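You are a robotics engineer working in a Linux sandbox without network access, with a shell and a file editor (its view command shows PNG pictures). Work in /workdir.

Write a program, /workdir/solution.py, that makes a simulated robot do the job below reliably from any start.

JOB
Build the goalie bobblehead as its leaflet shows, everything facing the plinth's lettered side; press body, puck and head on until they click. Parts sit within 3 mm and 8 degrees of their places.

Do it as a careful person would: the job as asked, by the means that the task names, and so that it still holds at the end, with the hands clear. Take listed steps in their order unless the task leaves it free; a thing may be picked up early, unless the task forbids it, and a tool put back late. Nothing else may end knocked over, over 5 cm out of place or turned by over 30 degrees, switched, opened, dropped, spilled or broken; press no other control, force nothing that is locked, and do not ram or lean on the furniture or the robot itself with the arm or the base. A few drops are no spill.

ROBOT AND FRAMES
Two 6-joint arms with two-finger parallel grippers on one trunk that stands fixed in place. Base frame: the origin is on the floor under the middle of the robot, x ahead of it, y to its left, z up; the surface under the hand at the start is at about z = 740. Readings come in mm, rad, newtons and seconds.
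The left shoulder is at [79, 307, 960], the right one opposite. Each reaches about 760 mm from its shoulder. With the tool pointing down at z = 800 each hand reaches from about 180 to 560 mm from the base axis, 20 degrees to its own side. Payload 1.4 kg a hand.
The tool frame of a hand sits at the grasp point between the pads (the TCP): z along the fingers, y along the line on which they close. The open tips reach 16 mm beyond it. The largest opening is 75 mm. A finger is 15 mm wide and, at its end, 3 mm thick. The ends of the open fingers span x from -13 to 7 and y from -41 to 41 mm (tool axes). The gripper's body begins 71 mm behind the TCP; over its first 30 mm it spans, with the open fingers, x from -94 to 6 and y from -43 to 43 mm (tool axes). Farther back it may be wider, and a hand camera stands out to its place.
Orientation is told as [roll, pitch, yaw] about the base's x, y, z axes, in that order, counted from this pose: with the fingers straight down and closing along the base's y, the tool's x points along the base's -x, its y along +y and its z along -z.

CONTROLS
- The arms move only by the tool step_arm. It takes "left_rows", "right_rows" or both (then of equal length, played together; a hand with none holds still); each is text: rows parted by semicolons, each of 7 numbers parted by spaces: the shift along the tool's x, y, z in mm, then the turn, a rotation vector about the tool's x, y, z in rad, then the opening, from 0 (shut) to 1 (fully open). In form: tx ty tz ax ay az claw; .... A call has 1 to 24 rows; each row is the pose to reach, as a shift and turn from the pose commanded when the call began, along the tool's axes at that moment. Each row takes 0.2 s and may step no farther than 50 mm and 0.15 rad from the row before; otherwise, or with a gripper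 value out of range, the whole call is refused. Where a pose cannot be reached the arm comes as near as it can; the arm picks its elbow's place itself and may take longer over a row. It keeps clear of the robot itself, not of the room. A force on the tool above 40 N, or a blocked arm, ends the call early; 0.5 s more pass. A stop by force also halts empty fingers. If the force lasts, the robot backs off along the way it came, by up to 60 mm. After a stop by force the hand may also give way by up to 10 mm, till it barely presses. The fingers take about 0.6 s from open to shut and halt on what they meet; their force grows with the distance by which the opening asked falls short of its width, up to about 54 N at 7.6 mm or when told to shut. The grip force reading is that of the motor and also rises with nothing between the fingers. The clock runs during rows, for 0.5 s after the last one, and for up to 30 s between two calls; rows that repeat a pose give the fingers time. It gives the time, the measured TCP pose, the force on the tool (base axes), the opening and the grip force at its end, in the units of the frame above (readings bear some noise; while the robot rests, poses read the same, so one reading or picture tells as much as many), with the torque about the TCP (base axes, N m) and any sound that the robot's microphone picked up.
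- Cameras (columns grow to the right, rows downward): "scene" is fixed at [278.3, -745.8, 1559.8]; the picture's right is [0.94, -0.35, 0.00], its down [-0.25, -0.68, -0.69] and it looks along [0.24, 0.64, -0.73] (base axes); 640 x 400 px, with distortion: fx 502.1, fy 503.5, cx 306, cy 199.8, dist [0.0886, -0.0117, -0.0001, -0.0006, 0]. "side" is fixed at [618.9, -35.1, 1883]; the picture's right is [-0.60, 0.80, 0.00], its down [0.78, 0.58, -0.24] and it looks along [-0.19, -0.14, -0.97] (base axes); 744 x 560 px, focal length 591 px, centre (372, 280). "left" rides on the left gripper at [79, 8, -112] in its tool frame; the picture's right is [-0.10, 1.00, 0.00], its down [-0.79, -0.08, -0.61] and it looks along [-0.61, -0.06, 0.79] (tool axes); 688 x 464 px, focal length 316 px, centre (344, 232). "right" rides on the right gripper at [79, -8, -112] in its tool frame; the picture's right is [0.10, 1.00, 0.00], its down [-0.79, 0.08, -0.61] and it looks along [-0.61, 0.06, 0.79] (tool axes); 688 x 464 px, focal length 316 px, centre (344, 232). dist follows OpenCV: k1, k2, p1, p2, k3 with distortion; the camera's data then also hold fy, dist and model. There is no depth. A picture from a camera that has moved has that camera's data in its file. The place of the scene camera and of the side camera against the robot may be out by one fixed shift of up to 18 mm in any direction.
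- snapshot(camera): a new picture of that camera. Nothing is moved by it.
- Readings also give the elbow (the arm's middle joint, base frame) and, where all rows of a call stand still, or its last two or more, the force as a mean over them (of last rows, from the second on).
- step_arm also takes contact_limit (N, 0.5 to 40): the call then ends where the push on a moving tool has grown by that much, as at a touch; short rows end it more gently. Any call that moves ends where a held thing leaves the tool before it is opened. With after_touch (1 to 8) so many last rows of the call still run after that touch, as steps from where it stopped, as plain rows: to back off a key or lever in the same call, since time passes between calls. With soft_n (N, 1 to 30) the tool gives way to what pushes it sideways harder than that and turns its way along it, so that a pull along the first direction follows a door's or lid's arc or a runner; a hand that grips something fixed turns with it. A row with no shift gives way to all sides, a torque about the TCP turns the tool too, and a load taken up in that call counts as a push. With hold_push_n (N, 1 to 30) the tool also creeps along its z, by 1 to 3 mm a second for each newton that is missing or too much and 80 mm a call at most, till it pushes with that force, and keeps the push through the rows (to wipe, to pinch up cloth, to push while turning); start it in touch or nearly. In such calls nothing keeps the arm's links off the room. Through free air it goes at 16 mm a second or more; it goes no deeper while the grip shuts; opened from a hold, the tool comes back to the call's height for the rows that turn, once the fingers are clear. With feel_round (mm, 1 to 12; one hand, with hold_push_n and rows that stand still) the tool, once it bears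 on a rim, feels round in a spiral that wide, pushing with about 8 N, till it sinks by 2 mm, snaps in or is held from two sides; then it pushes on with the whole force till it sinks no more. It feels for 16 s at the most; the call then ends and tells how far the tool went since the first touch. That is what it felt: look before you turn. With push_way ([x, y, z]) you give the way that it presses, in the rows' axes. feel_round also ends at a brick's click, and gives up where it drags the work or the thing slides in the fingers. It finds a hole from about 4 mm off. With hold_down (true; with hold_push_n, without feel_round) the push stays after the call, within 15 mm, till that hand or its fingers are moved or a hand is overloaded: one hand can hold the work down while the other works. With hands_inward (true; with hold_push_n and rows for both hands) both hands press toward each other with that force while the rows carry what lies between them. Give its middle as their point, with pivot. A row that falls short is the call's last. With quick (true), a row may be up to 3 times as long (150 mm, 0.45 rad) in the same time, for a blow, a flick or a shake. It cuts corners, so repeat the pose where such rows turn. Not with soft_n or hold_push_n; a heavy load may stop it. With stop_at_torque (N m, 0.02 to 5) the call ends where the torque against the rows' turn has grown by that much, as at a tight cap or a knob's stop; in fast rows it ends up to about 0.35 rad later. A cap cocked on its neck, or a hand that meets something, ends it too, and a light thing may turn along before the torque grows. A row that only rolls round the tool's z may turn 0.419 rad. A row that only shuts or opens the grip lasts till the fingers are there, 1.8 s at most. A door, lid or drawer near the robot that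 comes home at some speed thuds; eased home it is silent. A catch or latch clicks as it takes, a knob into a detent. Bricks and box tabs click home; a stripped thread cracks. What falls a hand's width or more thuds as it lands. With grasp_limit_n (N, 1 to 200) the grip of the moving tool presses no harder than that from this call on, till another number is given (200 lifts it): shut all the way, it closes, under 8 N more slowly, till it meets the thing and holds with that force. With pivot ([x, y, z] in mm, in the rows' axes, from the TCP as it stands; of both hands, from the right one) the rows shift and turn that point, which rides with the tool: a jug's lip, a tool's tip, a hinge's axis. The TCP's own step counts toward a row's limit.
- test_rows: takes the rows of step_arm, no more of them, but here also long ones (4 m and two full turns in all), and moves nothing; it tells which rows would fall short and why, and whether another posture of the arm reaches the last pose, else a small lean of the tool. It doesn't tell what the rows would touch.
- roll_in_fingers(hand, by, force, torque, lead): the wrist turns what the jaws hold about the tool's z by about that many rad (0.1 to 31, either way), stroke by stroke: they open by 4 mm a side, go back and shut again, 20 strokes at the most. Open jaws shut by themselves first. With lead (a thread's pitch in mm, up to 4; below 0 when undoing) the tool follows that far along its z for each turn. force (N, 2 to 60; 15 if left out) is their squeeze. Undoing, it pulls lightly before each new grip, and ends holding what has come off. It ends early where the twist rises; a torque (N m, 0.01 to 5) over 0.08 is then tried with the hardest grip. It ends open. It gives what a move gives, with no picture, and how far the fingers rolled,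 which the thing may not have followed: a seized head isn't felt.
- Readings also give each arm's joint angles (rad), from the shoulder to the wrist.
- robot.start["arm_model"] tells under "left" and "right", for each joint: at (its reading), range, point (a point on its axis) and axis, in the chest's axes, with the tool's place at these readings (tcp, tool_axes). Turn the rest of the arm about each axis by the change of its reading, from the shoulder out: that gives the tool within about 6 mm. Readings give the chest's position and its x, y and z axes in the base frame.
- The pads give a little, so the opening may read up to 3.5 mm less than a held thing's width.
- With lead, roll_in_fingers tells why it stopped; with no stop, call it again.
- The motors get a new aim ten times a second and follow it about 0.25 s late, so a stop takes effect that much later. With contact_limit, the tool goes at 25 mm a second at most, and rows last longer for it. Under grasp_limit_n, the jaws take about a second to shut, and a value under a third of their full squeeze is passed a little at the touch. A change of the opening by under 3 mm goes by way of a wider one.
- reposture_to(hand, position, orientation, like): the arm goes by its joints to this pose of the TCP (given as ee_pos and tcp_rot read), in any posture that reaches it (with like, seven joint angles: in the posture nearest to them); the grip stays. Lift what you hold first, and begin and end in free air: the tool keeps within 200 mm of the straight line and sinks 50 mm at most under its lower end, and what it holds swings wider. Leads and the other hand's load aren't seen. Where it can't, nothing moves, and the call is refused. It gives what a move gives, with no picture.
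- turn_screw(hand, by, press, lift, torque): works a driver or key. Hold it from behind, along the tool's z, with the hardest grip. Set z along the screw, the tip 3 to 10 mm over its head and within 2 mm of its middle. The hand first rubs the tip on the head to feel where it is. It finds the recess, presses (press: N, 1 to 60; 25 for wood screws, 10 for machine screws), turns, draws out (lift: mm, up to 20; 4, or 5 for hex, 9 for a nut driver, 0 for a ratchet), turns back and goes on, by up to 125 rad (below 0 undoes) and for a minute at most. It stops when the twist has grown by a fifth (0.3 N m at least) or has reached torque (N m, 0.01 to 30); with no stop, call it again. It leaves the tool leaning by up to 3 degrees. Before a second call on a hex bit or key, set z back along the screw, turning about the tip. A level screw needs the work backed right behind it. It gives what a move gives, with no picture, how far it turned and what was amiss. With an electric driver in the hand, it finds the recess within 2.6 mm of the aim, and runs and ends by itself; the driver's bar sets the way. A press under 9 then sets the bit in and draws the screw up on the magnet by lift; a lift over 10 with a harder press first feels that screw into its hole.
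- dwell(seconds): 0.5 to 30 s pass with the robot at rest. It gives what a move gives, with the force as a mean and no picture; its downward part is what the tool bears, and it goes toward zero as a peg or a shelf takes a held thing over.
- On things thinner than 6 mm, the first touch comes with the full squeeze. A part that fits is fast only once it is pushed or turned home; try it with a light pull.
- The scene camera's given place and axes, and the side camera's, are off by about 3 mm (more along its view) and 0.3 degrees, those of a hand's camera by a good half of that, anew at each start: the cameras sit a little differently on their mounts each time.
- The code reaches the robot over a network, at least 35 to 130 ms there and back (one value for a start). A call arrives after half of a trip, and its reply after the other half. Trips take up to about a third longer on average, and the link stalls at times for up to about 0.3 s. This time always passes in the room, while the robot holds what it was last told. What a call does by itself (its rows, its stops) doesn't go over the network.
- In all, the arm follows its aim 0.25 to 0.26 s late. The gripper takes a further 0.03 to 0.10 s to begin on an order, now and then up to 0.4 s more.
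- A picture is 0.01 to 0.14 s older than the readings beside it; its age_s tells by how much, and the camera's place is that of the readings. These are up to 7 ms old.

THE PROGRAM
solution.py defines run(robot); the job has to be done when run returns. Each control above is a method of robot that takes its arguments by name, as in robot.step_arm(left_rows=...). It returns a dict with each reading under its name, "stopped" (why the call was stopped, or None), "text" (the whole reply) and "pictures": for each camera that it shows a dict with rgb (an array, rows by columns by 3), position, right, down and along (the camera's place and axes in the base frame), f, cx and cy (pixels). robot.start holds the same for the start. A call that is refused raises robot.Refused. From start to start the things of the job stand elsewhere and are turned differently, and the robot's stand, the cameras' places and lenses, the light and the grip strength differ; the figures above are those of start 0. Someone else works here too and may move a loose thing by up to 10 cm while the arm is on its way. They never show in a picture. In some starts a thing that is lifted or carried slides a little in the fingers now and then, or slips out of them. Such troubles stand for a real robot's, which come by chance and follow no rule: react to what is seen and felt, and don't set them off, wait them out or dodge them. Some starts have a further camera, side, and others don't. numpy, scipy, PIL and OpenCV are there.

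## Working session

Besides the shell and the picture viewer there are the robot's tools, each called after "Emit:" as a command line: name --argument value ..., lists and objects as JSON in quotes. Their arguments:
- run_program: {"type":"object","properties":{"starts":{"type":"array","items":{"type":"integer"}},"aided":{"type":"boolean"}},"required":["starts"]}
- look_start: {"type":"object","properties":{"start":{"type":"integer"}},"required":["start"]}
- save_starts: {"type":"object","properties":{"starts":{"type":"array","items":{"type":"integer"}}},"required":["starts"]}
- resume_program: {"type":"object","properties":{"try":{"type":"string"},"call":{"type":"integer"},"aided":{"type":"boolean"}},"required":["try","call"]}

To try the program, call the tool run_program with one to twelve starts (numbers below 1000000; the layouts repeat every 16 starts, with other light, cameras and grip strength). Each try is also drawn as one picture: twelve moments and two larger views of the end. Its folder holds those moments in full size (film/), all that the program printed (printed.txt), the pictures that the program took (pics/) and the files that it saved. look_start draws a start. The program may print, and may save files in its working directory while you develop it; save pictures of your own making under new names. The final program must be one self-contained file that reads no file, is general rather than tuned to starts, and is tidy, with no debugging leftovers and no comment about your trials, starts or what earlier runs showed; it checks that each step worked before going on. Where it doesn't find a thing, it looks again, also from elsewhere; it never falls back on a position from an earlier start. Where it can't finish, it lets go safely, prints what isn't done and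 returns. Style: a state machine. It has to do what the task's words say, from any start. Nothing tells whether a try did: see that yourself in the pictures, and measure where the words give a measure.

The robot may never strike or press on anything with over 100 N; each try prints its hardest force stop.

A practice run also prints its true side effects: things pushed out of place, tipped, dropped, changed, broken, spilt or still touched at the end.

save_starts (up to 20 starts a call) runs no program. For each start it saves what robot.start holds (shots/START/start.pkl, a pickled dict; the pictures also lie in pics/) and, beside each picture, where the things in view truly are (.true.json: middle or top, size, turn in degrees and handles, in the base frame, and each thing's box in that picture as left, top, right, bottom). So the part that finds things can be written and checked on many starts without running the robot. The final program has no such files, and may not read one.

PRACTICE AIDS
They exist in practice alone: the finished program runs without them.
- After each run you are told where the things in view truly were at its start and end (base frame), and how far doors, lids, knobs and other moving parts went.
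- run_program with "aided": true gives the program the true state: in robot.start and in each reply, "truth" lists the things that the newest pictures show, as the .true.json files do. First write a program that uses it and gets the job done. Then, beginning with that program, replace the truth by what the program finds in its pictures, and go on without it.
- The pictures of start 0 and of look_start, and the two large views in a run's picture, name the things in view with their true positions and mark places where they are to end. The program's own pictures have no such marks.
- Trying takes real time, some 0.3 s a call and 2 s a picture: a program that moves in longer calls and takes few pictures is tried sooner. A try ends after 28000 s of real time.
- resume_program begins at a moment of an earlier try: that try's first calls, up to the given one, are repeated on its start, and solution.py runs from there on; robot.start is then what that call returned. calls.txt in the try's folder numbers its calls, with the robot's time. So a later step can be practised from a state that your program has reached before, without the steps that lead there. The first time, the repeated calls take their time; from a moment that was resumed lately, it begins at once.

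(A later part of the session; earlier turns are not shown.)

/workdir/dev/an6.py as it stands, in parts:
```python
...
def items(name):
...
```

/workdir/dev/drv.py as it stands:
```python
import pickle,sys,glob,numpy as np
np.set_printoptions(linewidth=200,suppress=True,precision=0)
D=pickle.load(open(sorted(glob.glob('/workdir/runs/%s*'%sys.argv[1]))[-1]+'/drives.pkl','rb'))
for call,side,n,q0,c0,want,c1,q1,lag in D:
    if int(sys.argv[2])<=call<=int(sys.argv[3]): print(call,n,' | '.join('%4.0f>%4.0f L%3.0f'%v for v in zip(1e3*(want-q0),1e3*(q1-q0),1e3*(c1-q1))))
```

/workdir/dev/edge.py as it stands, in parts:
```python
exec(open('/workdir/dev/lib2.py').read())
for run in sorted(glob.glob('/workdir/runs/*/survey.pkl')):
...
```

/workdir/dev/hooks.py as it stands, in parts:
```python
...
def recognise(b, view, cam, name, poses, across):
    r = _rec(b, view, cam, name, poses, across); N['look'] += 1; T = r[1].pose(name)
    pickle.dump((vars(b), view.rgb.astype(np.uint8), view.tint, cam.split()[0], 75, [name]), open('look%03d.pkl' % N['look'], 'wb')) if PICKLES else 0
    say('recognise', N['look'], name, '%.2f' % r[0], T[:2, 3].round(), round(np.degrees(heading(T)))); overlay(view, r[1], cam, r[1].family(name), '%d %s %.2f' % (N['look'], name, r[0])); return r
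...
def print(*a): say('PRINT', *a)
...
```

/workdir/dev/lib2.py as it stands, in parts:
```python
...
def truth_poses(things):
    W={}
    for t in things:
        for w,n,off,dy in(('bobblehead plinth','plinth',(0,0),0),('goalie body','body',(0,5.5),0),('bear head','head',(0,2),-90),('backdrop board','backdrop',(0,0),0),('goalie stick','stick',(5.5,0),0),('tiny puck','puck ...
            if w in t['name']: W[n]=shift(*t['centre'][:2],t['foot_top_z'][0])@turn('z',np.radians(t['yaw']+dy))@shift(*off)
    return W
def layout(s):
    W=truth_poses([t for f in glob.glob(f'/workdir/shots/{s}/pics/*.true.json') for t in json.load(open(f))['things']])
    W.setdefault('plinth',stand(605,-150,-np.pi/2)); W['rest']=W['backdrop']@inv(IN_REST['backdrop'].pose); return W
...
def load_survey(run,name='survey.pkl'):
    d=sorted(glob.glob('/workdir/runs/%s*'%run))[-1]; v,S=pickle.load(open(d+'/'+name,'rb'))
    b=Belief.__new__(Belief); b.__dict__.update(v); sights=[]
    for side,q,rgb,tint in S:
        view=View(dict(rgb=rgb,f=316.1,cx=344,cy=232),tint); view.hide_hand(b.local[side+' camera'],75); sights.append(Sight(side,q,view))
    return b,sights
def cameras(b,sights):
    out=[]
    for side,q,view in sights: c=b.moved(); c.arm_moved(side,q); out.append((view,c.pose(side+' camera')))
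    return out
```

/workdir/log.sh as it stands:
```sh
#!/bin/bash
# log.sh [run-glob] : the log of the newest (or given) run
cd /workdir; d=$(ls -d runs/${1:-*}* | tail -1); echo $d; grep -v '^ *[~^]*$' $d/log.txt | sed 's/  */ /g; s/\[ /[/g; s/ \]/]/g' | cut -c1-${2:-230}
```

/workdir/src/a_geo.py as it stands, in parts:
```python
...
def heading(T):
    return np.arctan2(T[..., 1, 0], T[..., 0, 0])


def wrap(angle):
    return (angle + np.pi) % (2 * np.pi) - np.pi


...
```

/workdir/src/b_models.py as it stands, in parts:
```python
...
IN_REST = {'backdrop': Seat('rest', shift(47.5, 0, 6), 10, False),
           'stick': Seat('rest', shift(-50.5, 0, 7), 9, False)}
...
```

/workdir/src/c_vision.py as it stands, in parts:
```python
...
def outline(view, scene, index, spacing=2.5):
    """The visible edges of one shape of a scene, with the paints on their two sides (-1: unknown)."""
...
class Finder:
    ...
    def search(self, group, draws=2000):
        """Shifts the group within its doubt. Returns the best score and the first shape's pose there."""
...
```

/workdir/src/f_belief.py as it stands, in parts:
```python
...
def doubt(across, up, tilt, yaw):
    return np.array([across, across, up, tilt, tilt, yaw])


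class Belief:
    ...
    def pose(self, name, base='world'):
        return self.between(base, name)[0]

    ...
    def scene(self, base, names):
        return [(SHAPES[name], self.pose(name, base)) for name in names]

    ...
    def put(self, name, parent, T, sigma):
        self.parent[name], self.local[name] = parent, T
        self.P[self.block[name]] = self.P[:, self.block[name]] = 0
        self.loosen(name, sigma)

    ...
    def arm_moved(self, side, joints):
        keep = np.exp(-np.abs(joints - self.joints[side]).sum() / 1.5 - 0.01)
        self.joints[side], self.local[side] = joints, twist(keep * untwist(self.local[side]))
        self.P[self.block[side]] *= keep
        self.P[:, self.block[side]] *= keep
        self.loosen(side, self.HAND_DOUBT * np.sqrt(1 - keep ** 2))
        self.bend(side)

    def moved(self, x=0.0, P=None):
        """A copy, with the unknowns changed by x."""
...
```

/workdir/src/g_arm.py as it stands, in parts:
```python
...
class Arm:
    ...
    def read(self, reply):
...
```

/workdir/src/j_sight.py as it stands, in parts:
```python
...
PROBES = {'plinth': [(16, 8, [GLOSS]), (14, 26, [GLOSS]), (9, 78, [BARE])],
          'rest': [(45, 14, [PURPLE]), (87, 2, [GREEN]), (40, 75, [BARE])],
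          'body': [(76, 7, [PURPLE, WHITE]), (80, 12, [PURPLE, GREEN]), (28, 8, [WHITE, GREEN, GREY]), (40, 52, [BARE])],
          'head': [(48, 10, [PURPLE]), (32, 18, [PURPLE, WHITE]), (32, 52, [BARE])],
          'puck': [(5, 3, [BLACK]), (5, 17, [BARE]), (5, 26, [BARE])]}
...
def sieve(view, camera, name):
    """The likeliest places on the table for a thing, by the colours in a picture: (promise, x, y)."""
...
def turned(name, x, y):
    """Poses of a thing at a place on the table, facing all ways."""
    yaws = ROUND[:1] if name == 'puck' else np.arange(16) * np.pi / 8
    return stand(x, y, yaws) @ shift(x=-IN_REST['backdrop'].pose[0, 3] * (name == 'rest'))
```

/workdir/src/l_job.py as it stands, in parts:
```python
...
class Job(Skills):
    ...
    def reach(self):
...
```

```bash
cd /workdir && ./log.sh 018_start7 170 | awk -F'[][]' '$2>=190 && $2<=210' | grep -v TRUTH | cut -c1-150; ./log.sh 018_start3 170 | awk -F'[][]' '$2>=130 && $2<=260' | grep -E "lower|press 2|shut|TRUTH" | head -24;  ./log.sh 018_start3 170 | awk -F'[][]' '$2>=130 && $2<=175' | grep look | head -8
```

```text
[190] look 52 puck 0.60 [-0.1 2.2 -0.9 2.2 1. 0.] plinth 0.73 [-0.3 0. 0.4 -0. 0. -0.]
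[193] lower [-0.3 -0.2 -1.7 -0.8 0.6 0.7] w=16.2
[194] press 2 h -1.7 -> -2.9 [0.1 1.8] F [0.1 -1.5 5.6]
[195] press 2 h -2.9 -> -3.1 [0.3 3.] F [-1. -1.3 6.2]
[196] look 53 puck 0.69 [-0. 0.7 -0.3 0.2 -0.1 0.] plinth 0.70 [0.3 -0.7 -0.9 -0. -0.1 -0.1]
[197] press 4 h -2.4 -> -3.3 [-0.2 5.1] F [1.1 1. 4.3]
[198] look 54 puck 0.70 [-0. 0.3 -0.1 0.1 -0. 0.] plinth 0.68 [0.2 -0.4 -0.2 -0. -0. -0.]
[199] press 6 h -3.2 -> -3.4 [-0.2 5.7] F [2.9 2.3 3.7]
[200] look 55 puck 0.67 [-0. 0.1 -0.1 0. -0. -0.] plinth 0.68 [0.2 -0.1 -0.1 -0. -0. -0.]
[201] press 8 h -3.4 -> -3.9 [-0.1 5.7] F [3. 2.6 4.8]
[202] look 56 puck 0.69 [-0. 0.2 -0.1 0.1 0.1 0.] plinth 0.68 [0.3 -0.2 -0.4 -0. -0. -0.]
[203] press 12 h -3.5 -> -5.2 [-0.8 4.7] F [2.5 3.6 7.6]
[204] TEXT heard: snap, pop
[204] press 12 h -5.2 -> -9.3 [-2. 1.] F [2.1 2.8 4.6]
[205] press 12 h -9.3 -> -9.5 [-2.1 0.7] F [3.9 3.6 2.5]
[206] look 57 puck 0.55 [-0. -0. 0. 0. 0.1 0.] plinth 0.59 [5.2 -6.2 -0.3 -0. -0. -1.3]
[207] press 16 h -9.2 -> -11.1 [-1.4 5.6] F [6.8 4.1 3.4]
[208] press 16 h -11.1 -> -10.1 [-0.6 6.1] F [4.5 2.1 1.9]
[209] look 58 puck 0.56 [-0. -0. 0. 0. 0. 0.] plinth 0.61 [1.2 -1.3 -1.5 -0.2 -0.1 -0.]
[210] TEXT stops so far: 1 stopped in row 6 (right hand): the arm was blocked; the commanded pose is now the measured one
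[148] lower [-1.9 1.2 5.1 -1.4 1.3 -1.4] w=4.9
[149] press 2 h 5.1 -> 3.6 [0.2 1.3] F [5.5 2.3 5.2]
[150] press 2 h 3.6 -> 3.1 [-0.7 0.4] F [4. 1.5 5.8]
[202] lower [0.3 -0.8 6.5 -3. -2.2 -1.5] w=4.9
[203] press 2 h 6.5 -> 6.0 [0.2 -2.3] F [5.6 1.9 2.]
[259] lower [-2.7 0.6 5.2 0.1 -3.4 -0.] w=4.9
[260] press 2 h 5.2 -> 4.1 [-2.2 -0.2] F [5.5 2.3 2.1]
[130] look 36 stick 0.79 [-0.8 0.7 -0.3 0.4 -0.1 0.]
[133] look 37 stick 0.71 [0.1 -0. 0.1 -0. -0.1 -0.1] plinth 0.72 [-1.7 -0.7 0.8 0. 0.1 0.3]
[135] look 38 stick 0.67 [0. -0.1 0.1 -0.1 -0.1 -0.1] plinth 0.69 [0.5 -0.1 0.3 0. 0. 0.1]
[139] look 39 stick 0.68 [-0.2 -4.6 4.7 -4.3 -0.8 -0.] plinth 0.70 [-0.3 -0.3 -0.7 -0.1 0. 0.1]
[144] look 40 stick 0.74 [0. -0.2 0.3 -0.1 -0.1 -0.1] plinth 0.71 [-0.3 -0.4 0.2 -0. 0. 0.1]
[146] look 41 stick 0.72 [0. -0. 0.1 -0. -0. -0.] plinth 0.72 [-0.2 -0. 0. -0. 0. 0.]
[151] look 42 stick 0.71 [0.4 1.4 -0.6 2.2 -0.1 -0.6] plinth 0.72 [0.9 -0.5 -1.1 -0.1 0. -0.1]
[153] look 43 stick 0.73 [0. -0.4 0.5 0.3 -0.1 -0.] plinth 0.67 [-1.3 -0.1 0.5 0. 0.1 0.1]
```

```bash
cd /workdir && python3 - <<'E'
import cv2,numpy as np
a=[cv2.imread('runs/018_start3/look%03d.jpg'%n) for n in (38,39,42)]; b=[cv2.imread('runs/018_start7/look%03d.jpg'%n) for n in (52,54,56)]
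cv2.imwrite('/tmp/a.png',np.vstack([np.hstack(a),np.hstack(b)]))
E
./log.sh 018_start7 170 | awk -F'[][]' '$2>=160 && $2<=190' | grep look | cut -c1-110
```

```text
[162] look 44 puck 0.91 [-0.7 1.5 -1.7 -0.2 0. 0.1]
[164] look 45 puck 0.92 [-0.1 1.1 0. -0.2 0. 0.1]
[170] look 46 puck 0.89 [-0.6 -0. -0.1 -0.1 -0. -0.]
[173] look 47 puck 0.94 [2.8 0.2 0.3 -0.3 0.3 0.2]
[176] look 48 puck 0.78 [-0. 0.3 -0.1 -0. 0.3 0.2] plinth 0.73 [-0.3 -1.2 -0.1 -0.1 -0.1 -0.1]
[178] look 49 puck 0.68 [0. 0. -0. -0. 0.1 0.1] plinth 0.69 [0.7 0.1 0. -0.1 -0. -0.1]
[183] look 50 puck 0.62 [0. 0.1 -0. -0.1 -0.1 -0.1] plinth 0.72 [0. 0. 0.4 -0. -0. -0.1]
[187] look 51 puck 0.58 [0.1 1.9 -0.7 0.8 -1.5 -0.] plinth 0.73 [0. -0.4 -0.3 -0. -0. -0.]
[190] look 52 puck 0.60 [-0.1 2.2 -0.9 2.2 1. 0.] plinth 0.73 [-0.3 0. 0.4 -0. 0. -0.]
```

View /tmp/a.png

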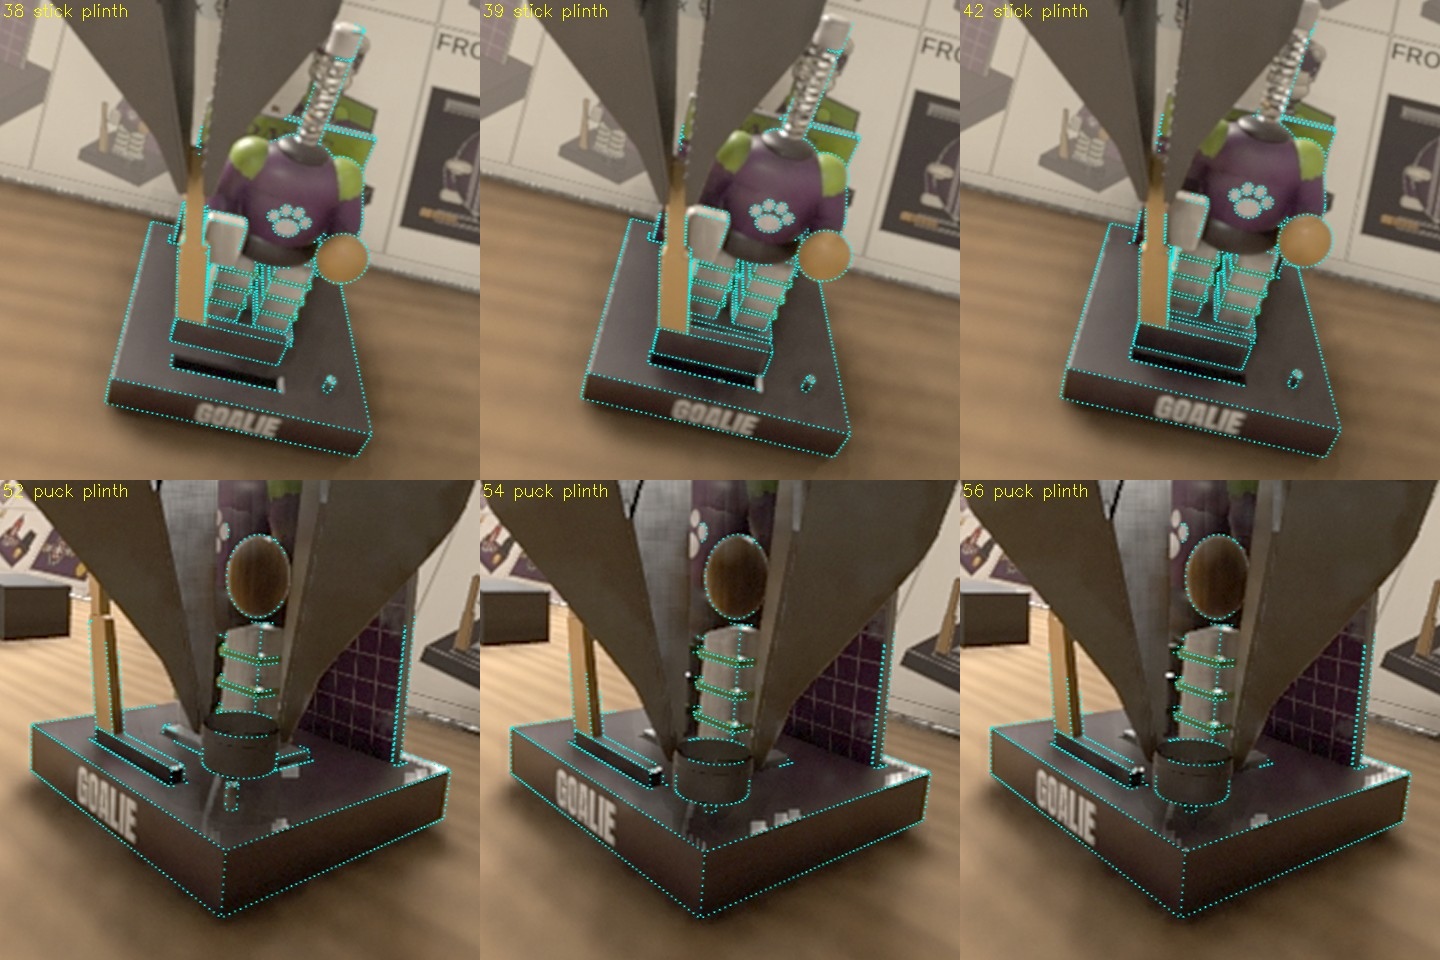

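```bash
cd /workdir && cat > dev/inhand.py <<'E'
import re,glob,sys,numpy as np
for d in sorted(glob.glob('/workdir/runs/*')):
    if d.split('/')[-1]<sys.argv[1]: continue
    held=None; out=[]; k=0
    for l in open(d+'/log.txt'):
        m=re.search(r'== reach.*? (left|right) (\w+) to',l)
        if m: part=m[2]; held=None
        if '] shut' in l: held=part; k=0; st='g'
        if '] lower' in l: st='L'
        if '== release' in l or '== recover' in l: held=None
        m=held and re.search(r'look (\d+) %s ([\d.]+) \[([^\]]*)\]'%held,l)
        if m:
            k+=1; v=np.array(m[3].split(),float)
            if np.linalg.norm(v[:3])>1.6 or np.abs(v[3:]).max()>2: out.append('%s#%s(%s%d) %s %s'%(held[:4],m[1],st,k,m[2],' '.join('%.0f'%x for x in v).replace('-0','0')))
    print(d.split('/')[-1],' | '.join(out[:7]))
E
python3 dev/inhand.py 014
```

```text
014_start1 
014_start2 
015_start1 puck#43(g1) 0.91 -1 1 2 1 0 0 | puck#47(g5) 0.68 0 2 -1 3 -3 0 | puck#48(g6) 0.66 0 -3 1 -2 1 0
015_start2 head#7(g1) 0.77 1 2 0 0 0 1 | stic#50(g1) 0.76 2 -3 2 -5 -1 2 | stic#68(L19) 0.73 0 2 0 3 0 -2 | puck#77(g3) 0.75 0 -2 0 -1 1 0
015_start5 
016_start0 
016_start3 
016_start6 
016_start8 stic#29(g2) 0.72 0 -2 2 -2 0 0 | puck#44(g6) 0.57 0 -2 1 -2 -2 0
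017_start10 
017_start11 
017_start3 
017_start4 
017_start7 
017_start9 
018_start10 
018_start11 stic#30(g1) 0.79 1 0 0 -2 -1 0 | stic#35(L6) 0.72 2 -5 0 -3 -1 0 | puck#42(g1) 0.77 0 2 0 3 -2 0 | puck#44(g3) 0.71 0 -2 0 -2 0 0
018_start3 back#7(g2) 0.83 0 -1 -2 1 0 0 | body#19(g2) 0.63 1 0 -6 0 0 0 | stic#39(g4) 0.68 0 -5 5 -4 -1 0 | stic#42(L7) 0.71 0 1 -1 2 0 -1 | stic#45(L10) 0.72 -1 -3 2 -4 0 0 | stic#50(L15) 0.67 0 3 -2 3 0 -1 | stic#54(L19) 0.71 0 -3 2 -3 0 0
018_start4 
018_start7 stic#40(L6) 0.70 1 -5 0 -3 -1 0 | puck#47(g1) 0.94 3 0 0 0 0 0 | puck#51(g5) 0.58 0 2 -1 1 -2 0 | puck#52(g6) 0.60 0 2 -1 2 1 0
018_start9 stic#34(g2) 0.74 0 -2 2 -2 0 -1
```

```bash
cd /workdir && python3 dev/drv.py 018_start3 388 410 | cut -c1-140; python3 - <<'E'
import cv2,glob,numpy as np
a=cv2.imread('runs/018_start3/film.png')[600:]; cv2.imwrite('/tmp/a.png',a)
E
```

```text
388 6    3>   4 L  3 |  -29> -31 L-33 |  -73> -54 L-27 |  100>  97 L 15 |   -1>  -4 L-14 |    1>  -0 L 15
389 19 -819>-826 L  0 | -1117>-1140 L-11 |  673> 679 L 12 |  119> 102 L-16 | -444>-468 L-10 | -904>-905 L -9
390 4 -146>-148 L -7 |   50>  50 L  7 | -179>-177 L-18 |  279> 277 L 13 |   20>  24 L 12 |   20>  19 L 11
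392 9 -549>-548 L -8 |    0>  -0 L  5 |   -3>  -1 L-18 |    2>   3 L 11 |   -4>   2 L -7 |    1>  11 L -0
394 8 -550>-542 L-16 |    0>  -1 L  7 |   -2>  -5 L-14 |   -1>  -1 L -7 |   -5>   7 L-17 |  -10>   4 L-15
400 39 1534>1536 L  6 | -1347>-1345 L-15 |  703> 702 L 15 | 1330>1331 L 10 |  432> 434 L 11 |  350> 346 L  8
402 9 -552>-553 L-11 |   -3>  -7 L -9 |    1>   4 L 12 |   -1>   0 L -6 |   -2>  -1 L-13 |    4>  15 L -5
404 8 -549>-551 L-10 |    4>   6 L  6 |   -3>  -2 L-16 |   -1>  -4 L-11 |   -1>  -1 L-13 |  -12> -12 L -9
410 39 1531>1529 L  9 | -1344>-1341 L-14 |  697> 697 L 14 | 1336>1333 L 14 |  434> 432 L 14 |  353> 346 L  8
```

View /tmp/a.png

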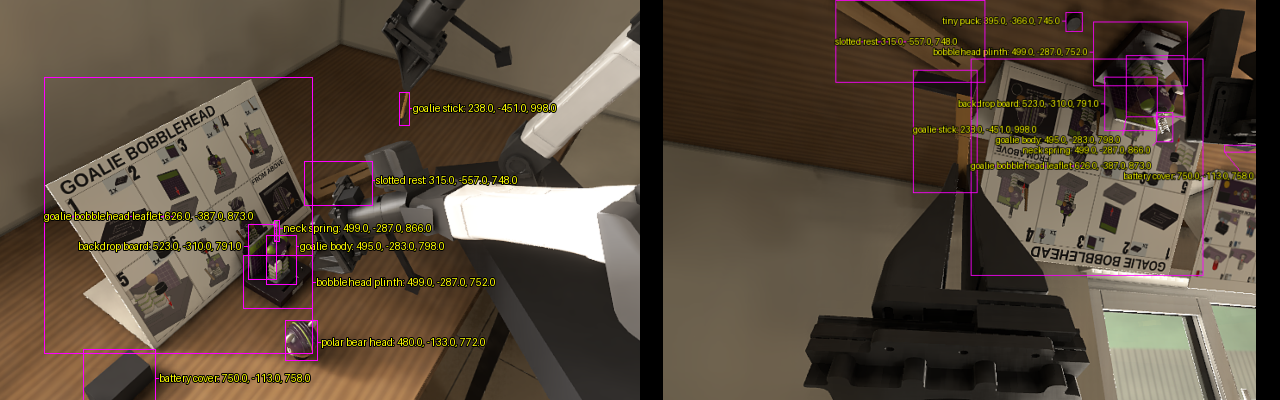

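```bash
cd /workdir && cat > dev/far.py <<'E'
exec(open('/workdir/dev/lib2.py').read())
runs=sys.argv[1:]
for run in runs:
    b,sights=load_survey(run); W=layout(int(run.split('start')[1])%16); out=[]; t0=time.time()
    for name in PROBES:
        T=W['backdrop'] if name=='rest' else W[name]
        leads=sorted([(p,x,y,i) for i,(view,cam) in enumerate(cameras(b,sights)) for p,x,y in sieve(view,cam,name)],reverse=True)
        d=[np.hypot(x-T[0,3],y-T[1,3]) for p,x,y,i in leads]
        out.append(name[:4]+' '+' '.join(('%.2f' if e<75 else '(%.2f)')%l[0] for l,e in zip(leads[:5],d)).replace('0.','.'))
    print(run[4:],'%.0fs'%(time.time()-t0),' | '.join(out))
E
python3 dev/far.py 015_start1 015_start2 015_start5 016_start0 016_start6 016_start8 018_start3 018_start4 018_start7 018_start9 018_start10 018_start11
```

```text
start1 2s plin .92 .83 (.82) (.79) (.73) | rest .76 .65 .47 (.46) .45 | body (.61) .60 (.58) (.52) .51 | head (.92) .82 (.82) .81 (.68) | puck .95 .90 .80 .80 .74
start2 2s plin .87 .87 .87 (.76) .74 | rest .97 (.53) (.50) (.47) (.42) | body .79 .70 .69 .65 .63 | head (.85) (.81) (.68) (.68) (.64) | puck .96 .96 .96 .81 .76
start5 2s plin (.72) (.67) (.57) .51 (.51) | rest .94 .92 (.35) (.33) (.30) | body .71 (.60) (.54) .53 (.53) | head (.82) .81 (.80) .73 (.71) | puck .95 .91 .84 (.82) (.78)
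start0 2s plin (.82) (.81) (.70) (.62) (.62) | rest .94 .80 .78 (.56) (.56) | body .76 .75 .73 .60 (.52) | head (.87) (.82) .75 (.71) (.71) | puck .96 .93 (.82) (.81) (.74)
start6 2s plin .94 .94 .86 .84 .82 | rest .98 .98 (.41) (.41) (.40) | body .85 .72 .66 (.65) .65 | head .84 (.84) (.83) (.81) (.81) | puck .98 .97 .97 .82 (.78)
start8 2s plin .79 (.78) (.72) .63 (.62) | rest .98 .98 (.56) (.45) (.39) | body .76 .72 .59 (.56) (.55) | head (.86) (.85) (.67) (.66) (.65) | puck (.80) (.76) (.75) (.75) (.71)
start3 2s plin .60 (.55) (.54) (.48) (.46) | rest .97 .73 (.32) (.25) (.22) | body .74 .65 (.61) (.58) (.54) | head (.83) .70 (.59) (.58) (.56) | puck .85 .84 (.84) (.83) (.82)
start4 2s plin (.95) (.88) .76 (.73) (.68) | rest .85 .78 (.53) (.44) (.37) | body (.82) .77 .73 (.59) (.56) | head (.89) (.84) (.81) .80 (.80) | puck .97 .94 .72 (.69) (.55)
start7 2s plin .90 .77 (.66) (.64) (.64) | rest .81 .77 .61 (.48) (.40) | body .79 .79 .78 .78 (.76) | head (.82) .80 (.76) (.75) (.74) | puck .97 .97 .89 .88 (.77)
start9 2s plin (.83) (.79) (.78) .64 (.60) | rest .99 .99 (.45) (.42) (.41) | body (.80) .74 .68 (.65) (.63) | head (.88) (.87) (.86) (.84) (.77) | puck .96 .94 (.81) (.81) (.79)
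start10 2s plin .87 (.80) .72 (.71) (.65) | rest .73 .54 (.49) (.45) (.42) | body .73 .65 (.61) .61 (.57) | head (.84) (.77) (.77) (.73) .69 | puck .96 .84 .82 .82 (.74)
start11 2s plin .87 (.75) .60 .59 (.56) | rest .88 .88 .53 (.39) (.36) | body .77 .66 (.64) (.61) (.54) | head .87 (.80) (.77) (.76) (.76) | puck .86 (.80) (.78) .77 .76
```

```bash
cd /workdir && cat > dev/far.py <<'E'
exec(open('/workdir/dev/lib2.py').read())
cv2.setNumThreads(1)
for run in sys.argv[1:]:
    b,sights=load_survey(run); W=layout(int(run.split('start')[1])%16); out=[]; t0=time.time()
    for name in PROBES:
        T=W['backdrop'] if name=='rest' else W[name]
        leads=sorted([(p,x,y,i) for i,(view,cam) in enumerate(cameras(b,sights)) for p,x,y in sieve(view,cam,name)],reverse=True)[:12]
        res=[]
        for p,x,y,i in leads:
            c=b.moved(); c.arm_moved(sights[i].side,sights[i].joints)
            if name=='rest':
                c.put('rest','world',np.eye(4),doubt(1,0,0,0))
                for n,S in IN_REST.items(): c.put(n,'rest',S.pose,doubt(.5,.3,.015,.005))
            f=recognise(c,sights[i].view,sights[i].side+' camera',name,turned(name,x,y),12)
            res.append((f.score,np.hypot(x-T[0,3],y-T[1,3]),np.degrees(wrap(heading(f.belief.pose(name))-heading(W[name])))))
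        res.sort(reverse=True)
        out.append(name[:4]+' '+' '.join(('%.2f'%s+('!' if abs(a)>25 and name!='puck' else '') if e<75 else '(%.2f)'%s) for s,e,a in res[:4]).replace('0.','.'))
    print(run[4:],'%.0fs'%(time.time()-t0),' | '.join(out),flush=True)
E
export OMP_NUM_THREADS=1 OPENBLAS_NUM_THREADS=1; (python3 dev/far.py 015_start1 015_start2 015_start5 016_start0 > /tmp/o1 &  python3 dev/far.py 016_start8 018_start3 018_start4 018_start9 > /tmp/o2; wait); cat /tmp/o1 /tmp/o2
```

```text
start1 113s plin .81 .80 .79 .73 | rest .75 .69 .68 .68 | body .72 .70 .64 (.46) | head .77 .77 (.53) (.53) | puck .84 .83 .83 .82
start2 99s plin .85 .83 (.82) .82 | rest .68 (.60) (.45) (.36) | body .66 .63 (.62) .62 | head .73 .69 .69 .66 | puck .86 (.86) .83 .83
start5 94s plin .77 (.76) (.63) (.58) | rest .73 .71 (.41) (.41) | body .57 (.54) (.51) (.42) | head .79 .74 (.51) (.49) | puck .89 .89 .88 (.71)
start0 92s plin (.87) (.84) (.74) (.61) | rest .69 .67 .66 .62 | body .69 (.68) .66 .62 | head .77 .61 (.56) (.55) | puck .87 .81 .77 (.68)
start8 106s plin (.77) .75 .70 .67 | rest .65 .64 (.46) (.37) | body .65 .63 (.59) .49 | head .73 .53 (.50) (.49) | puck .74 .68 (.57) (.57)
start3 100s plin .82 .80 (.64) (.64) | rest .74 .64 (.46) (.41) | body .63 .55 (.50) .47 | head .56 (.52) (.51) .51 | puck .75 .66 (.61) (.60)
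start4 99s plin (.87) (.87) .83 .77 | rest .70 .67 (.42) (.41) | body .66 .65 .61 (.57) | head .76 .70 .70 (.51) | puck .84 .82 .79 .77
start9 97s plin (.88) (.85) .78 .78 | rest .75 .72 (.42) (.40) | body .65 (.64) (.62) .62 | head .78 .78 .75 (.51) | puck .83 .77 .66 (.63)
```

```bash
cd /workdir && cat > /tmp/t.py <<'E'
exec(open('/workdir/dev/lib2.py').read())
tiles=[]
for run,name in [('016_start0','plinth'),('018_start4','plinth'),('018_start9','plinth'),('016_start8','plinth'),('015_start2','puck'),('018_start9','body')]:
    b,sights=load_survey(run); W=layout(int(run.split('start')[1])%16); T=W[name]
    leads=sorted([(p,x,y,i) for i,(view,cam) in enumerate(cameras(b,sights)) for p,x,y in sieve(view,cam,name)],reverse=True)[:12]
    res=[]
    for p,x,y,i in leads:
        if np.hypot(x-T[0,3],y-T[1,3])<75: continue
        c=b.moved(); c.arm_moved(sights[i].side,sights[i].joints); cam=sights[i].side+' camera'
        f=recognise(c,sights[i].view,cam,name,turned(name,x,y),12); res.append((f.score,i,f.belief))
    res.sort(key=lambda r:-r[0])
    for s,i,f in res[:2]:
        v=sights[i].view; cam=sights[i].side+' camera'; uv=outline(v,f.scene(cam,[name]),0).uv; c=uv.mean(0); k=200/(np.ptp(uv,axis=0).max()*2+30); M=np.c_[-np.eye(2)*k,100+c*k]
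        im=cv2.warpAffine((255*(v.rgb/255)**.6).astype(np.uint8),M,(200,200))
        for u in uv@M[:,:2].T+M[:,2]: cv2.circle(im,tuple(u.astype(int)),0,(0,255,255))
        cv2.putText(im,'%s %.2f v%d d%s'%(run[9:],s,i,(f.pose(name)[:2,3]-T[:2,3]).round()),(2,12),0,.4,(255,255,0)); tiles.append(im)
cv2.imwrite('/tmp/a.png',np.vstack([np.hstack(tiles[0::2]),np.hstack(tiles[1::2])])[...,::-1])
E
python3 /tmp/t.py
```

```text
(no output)
```

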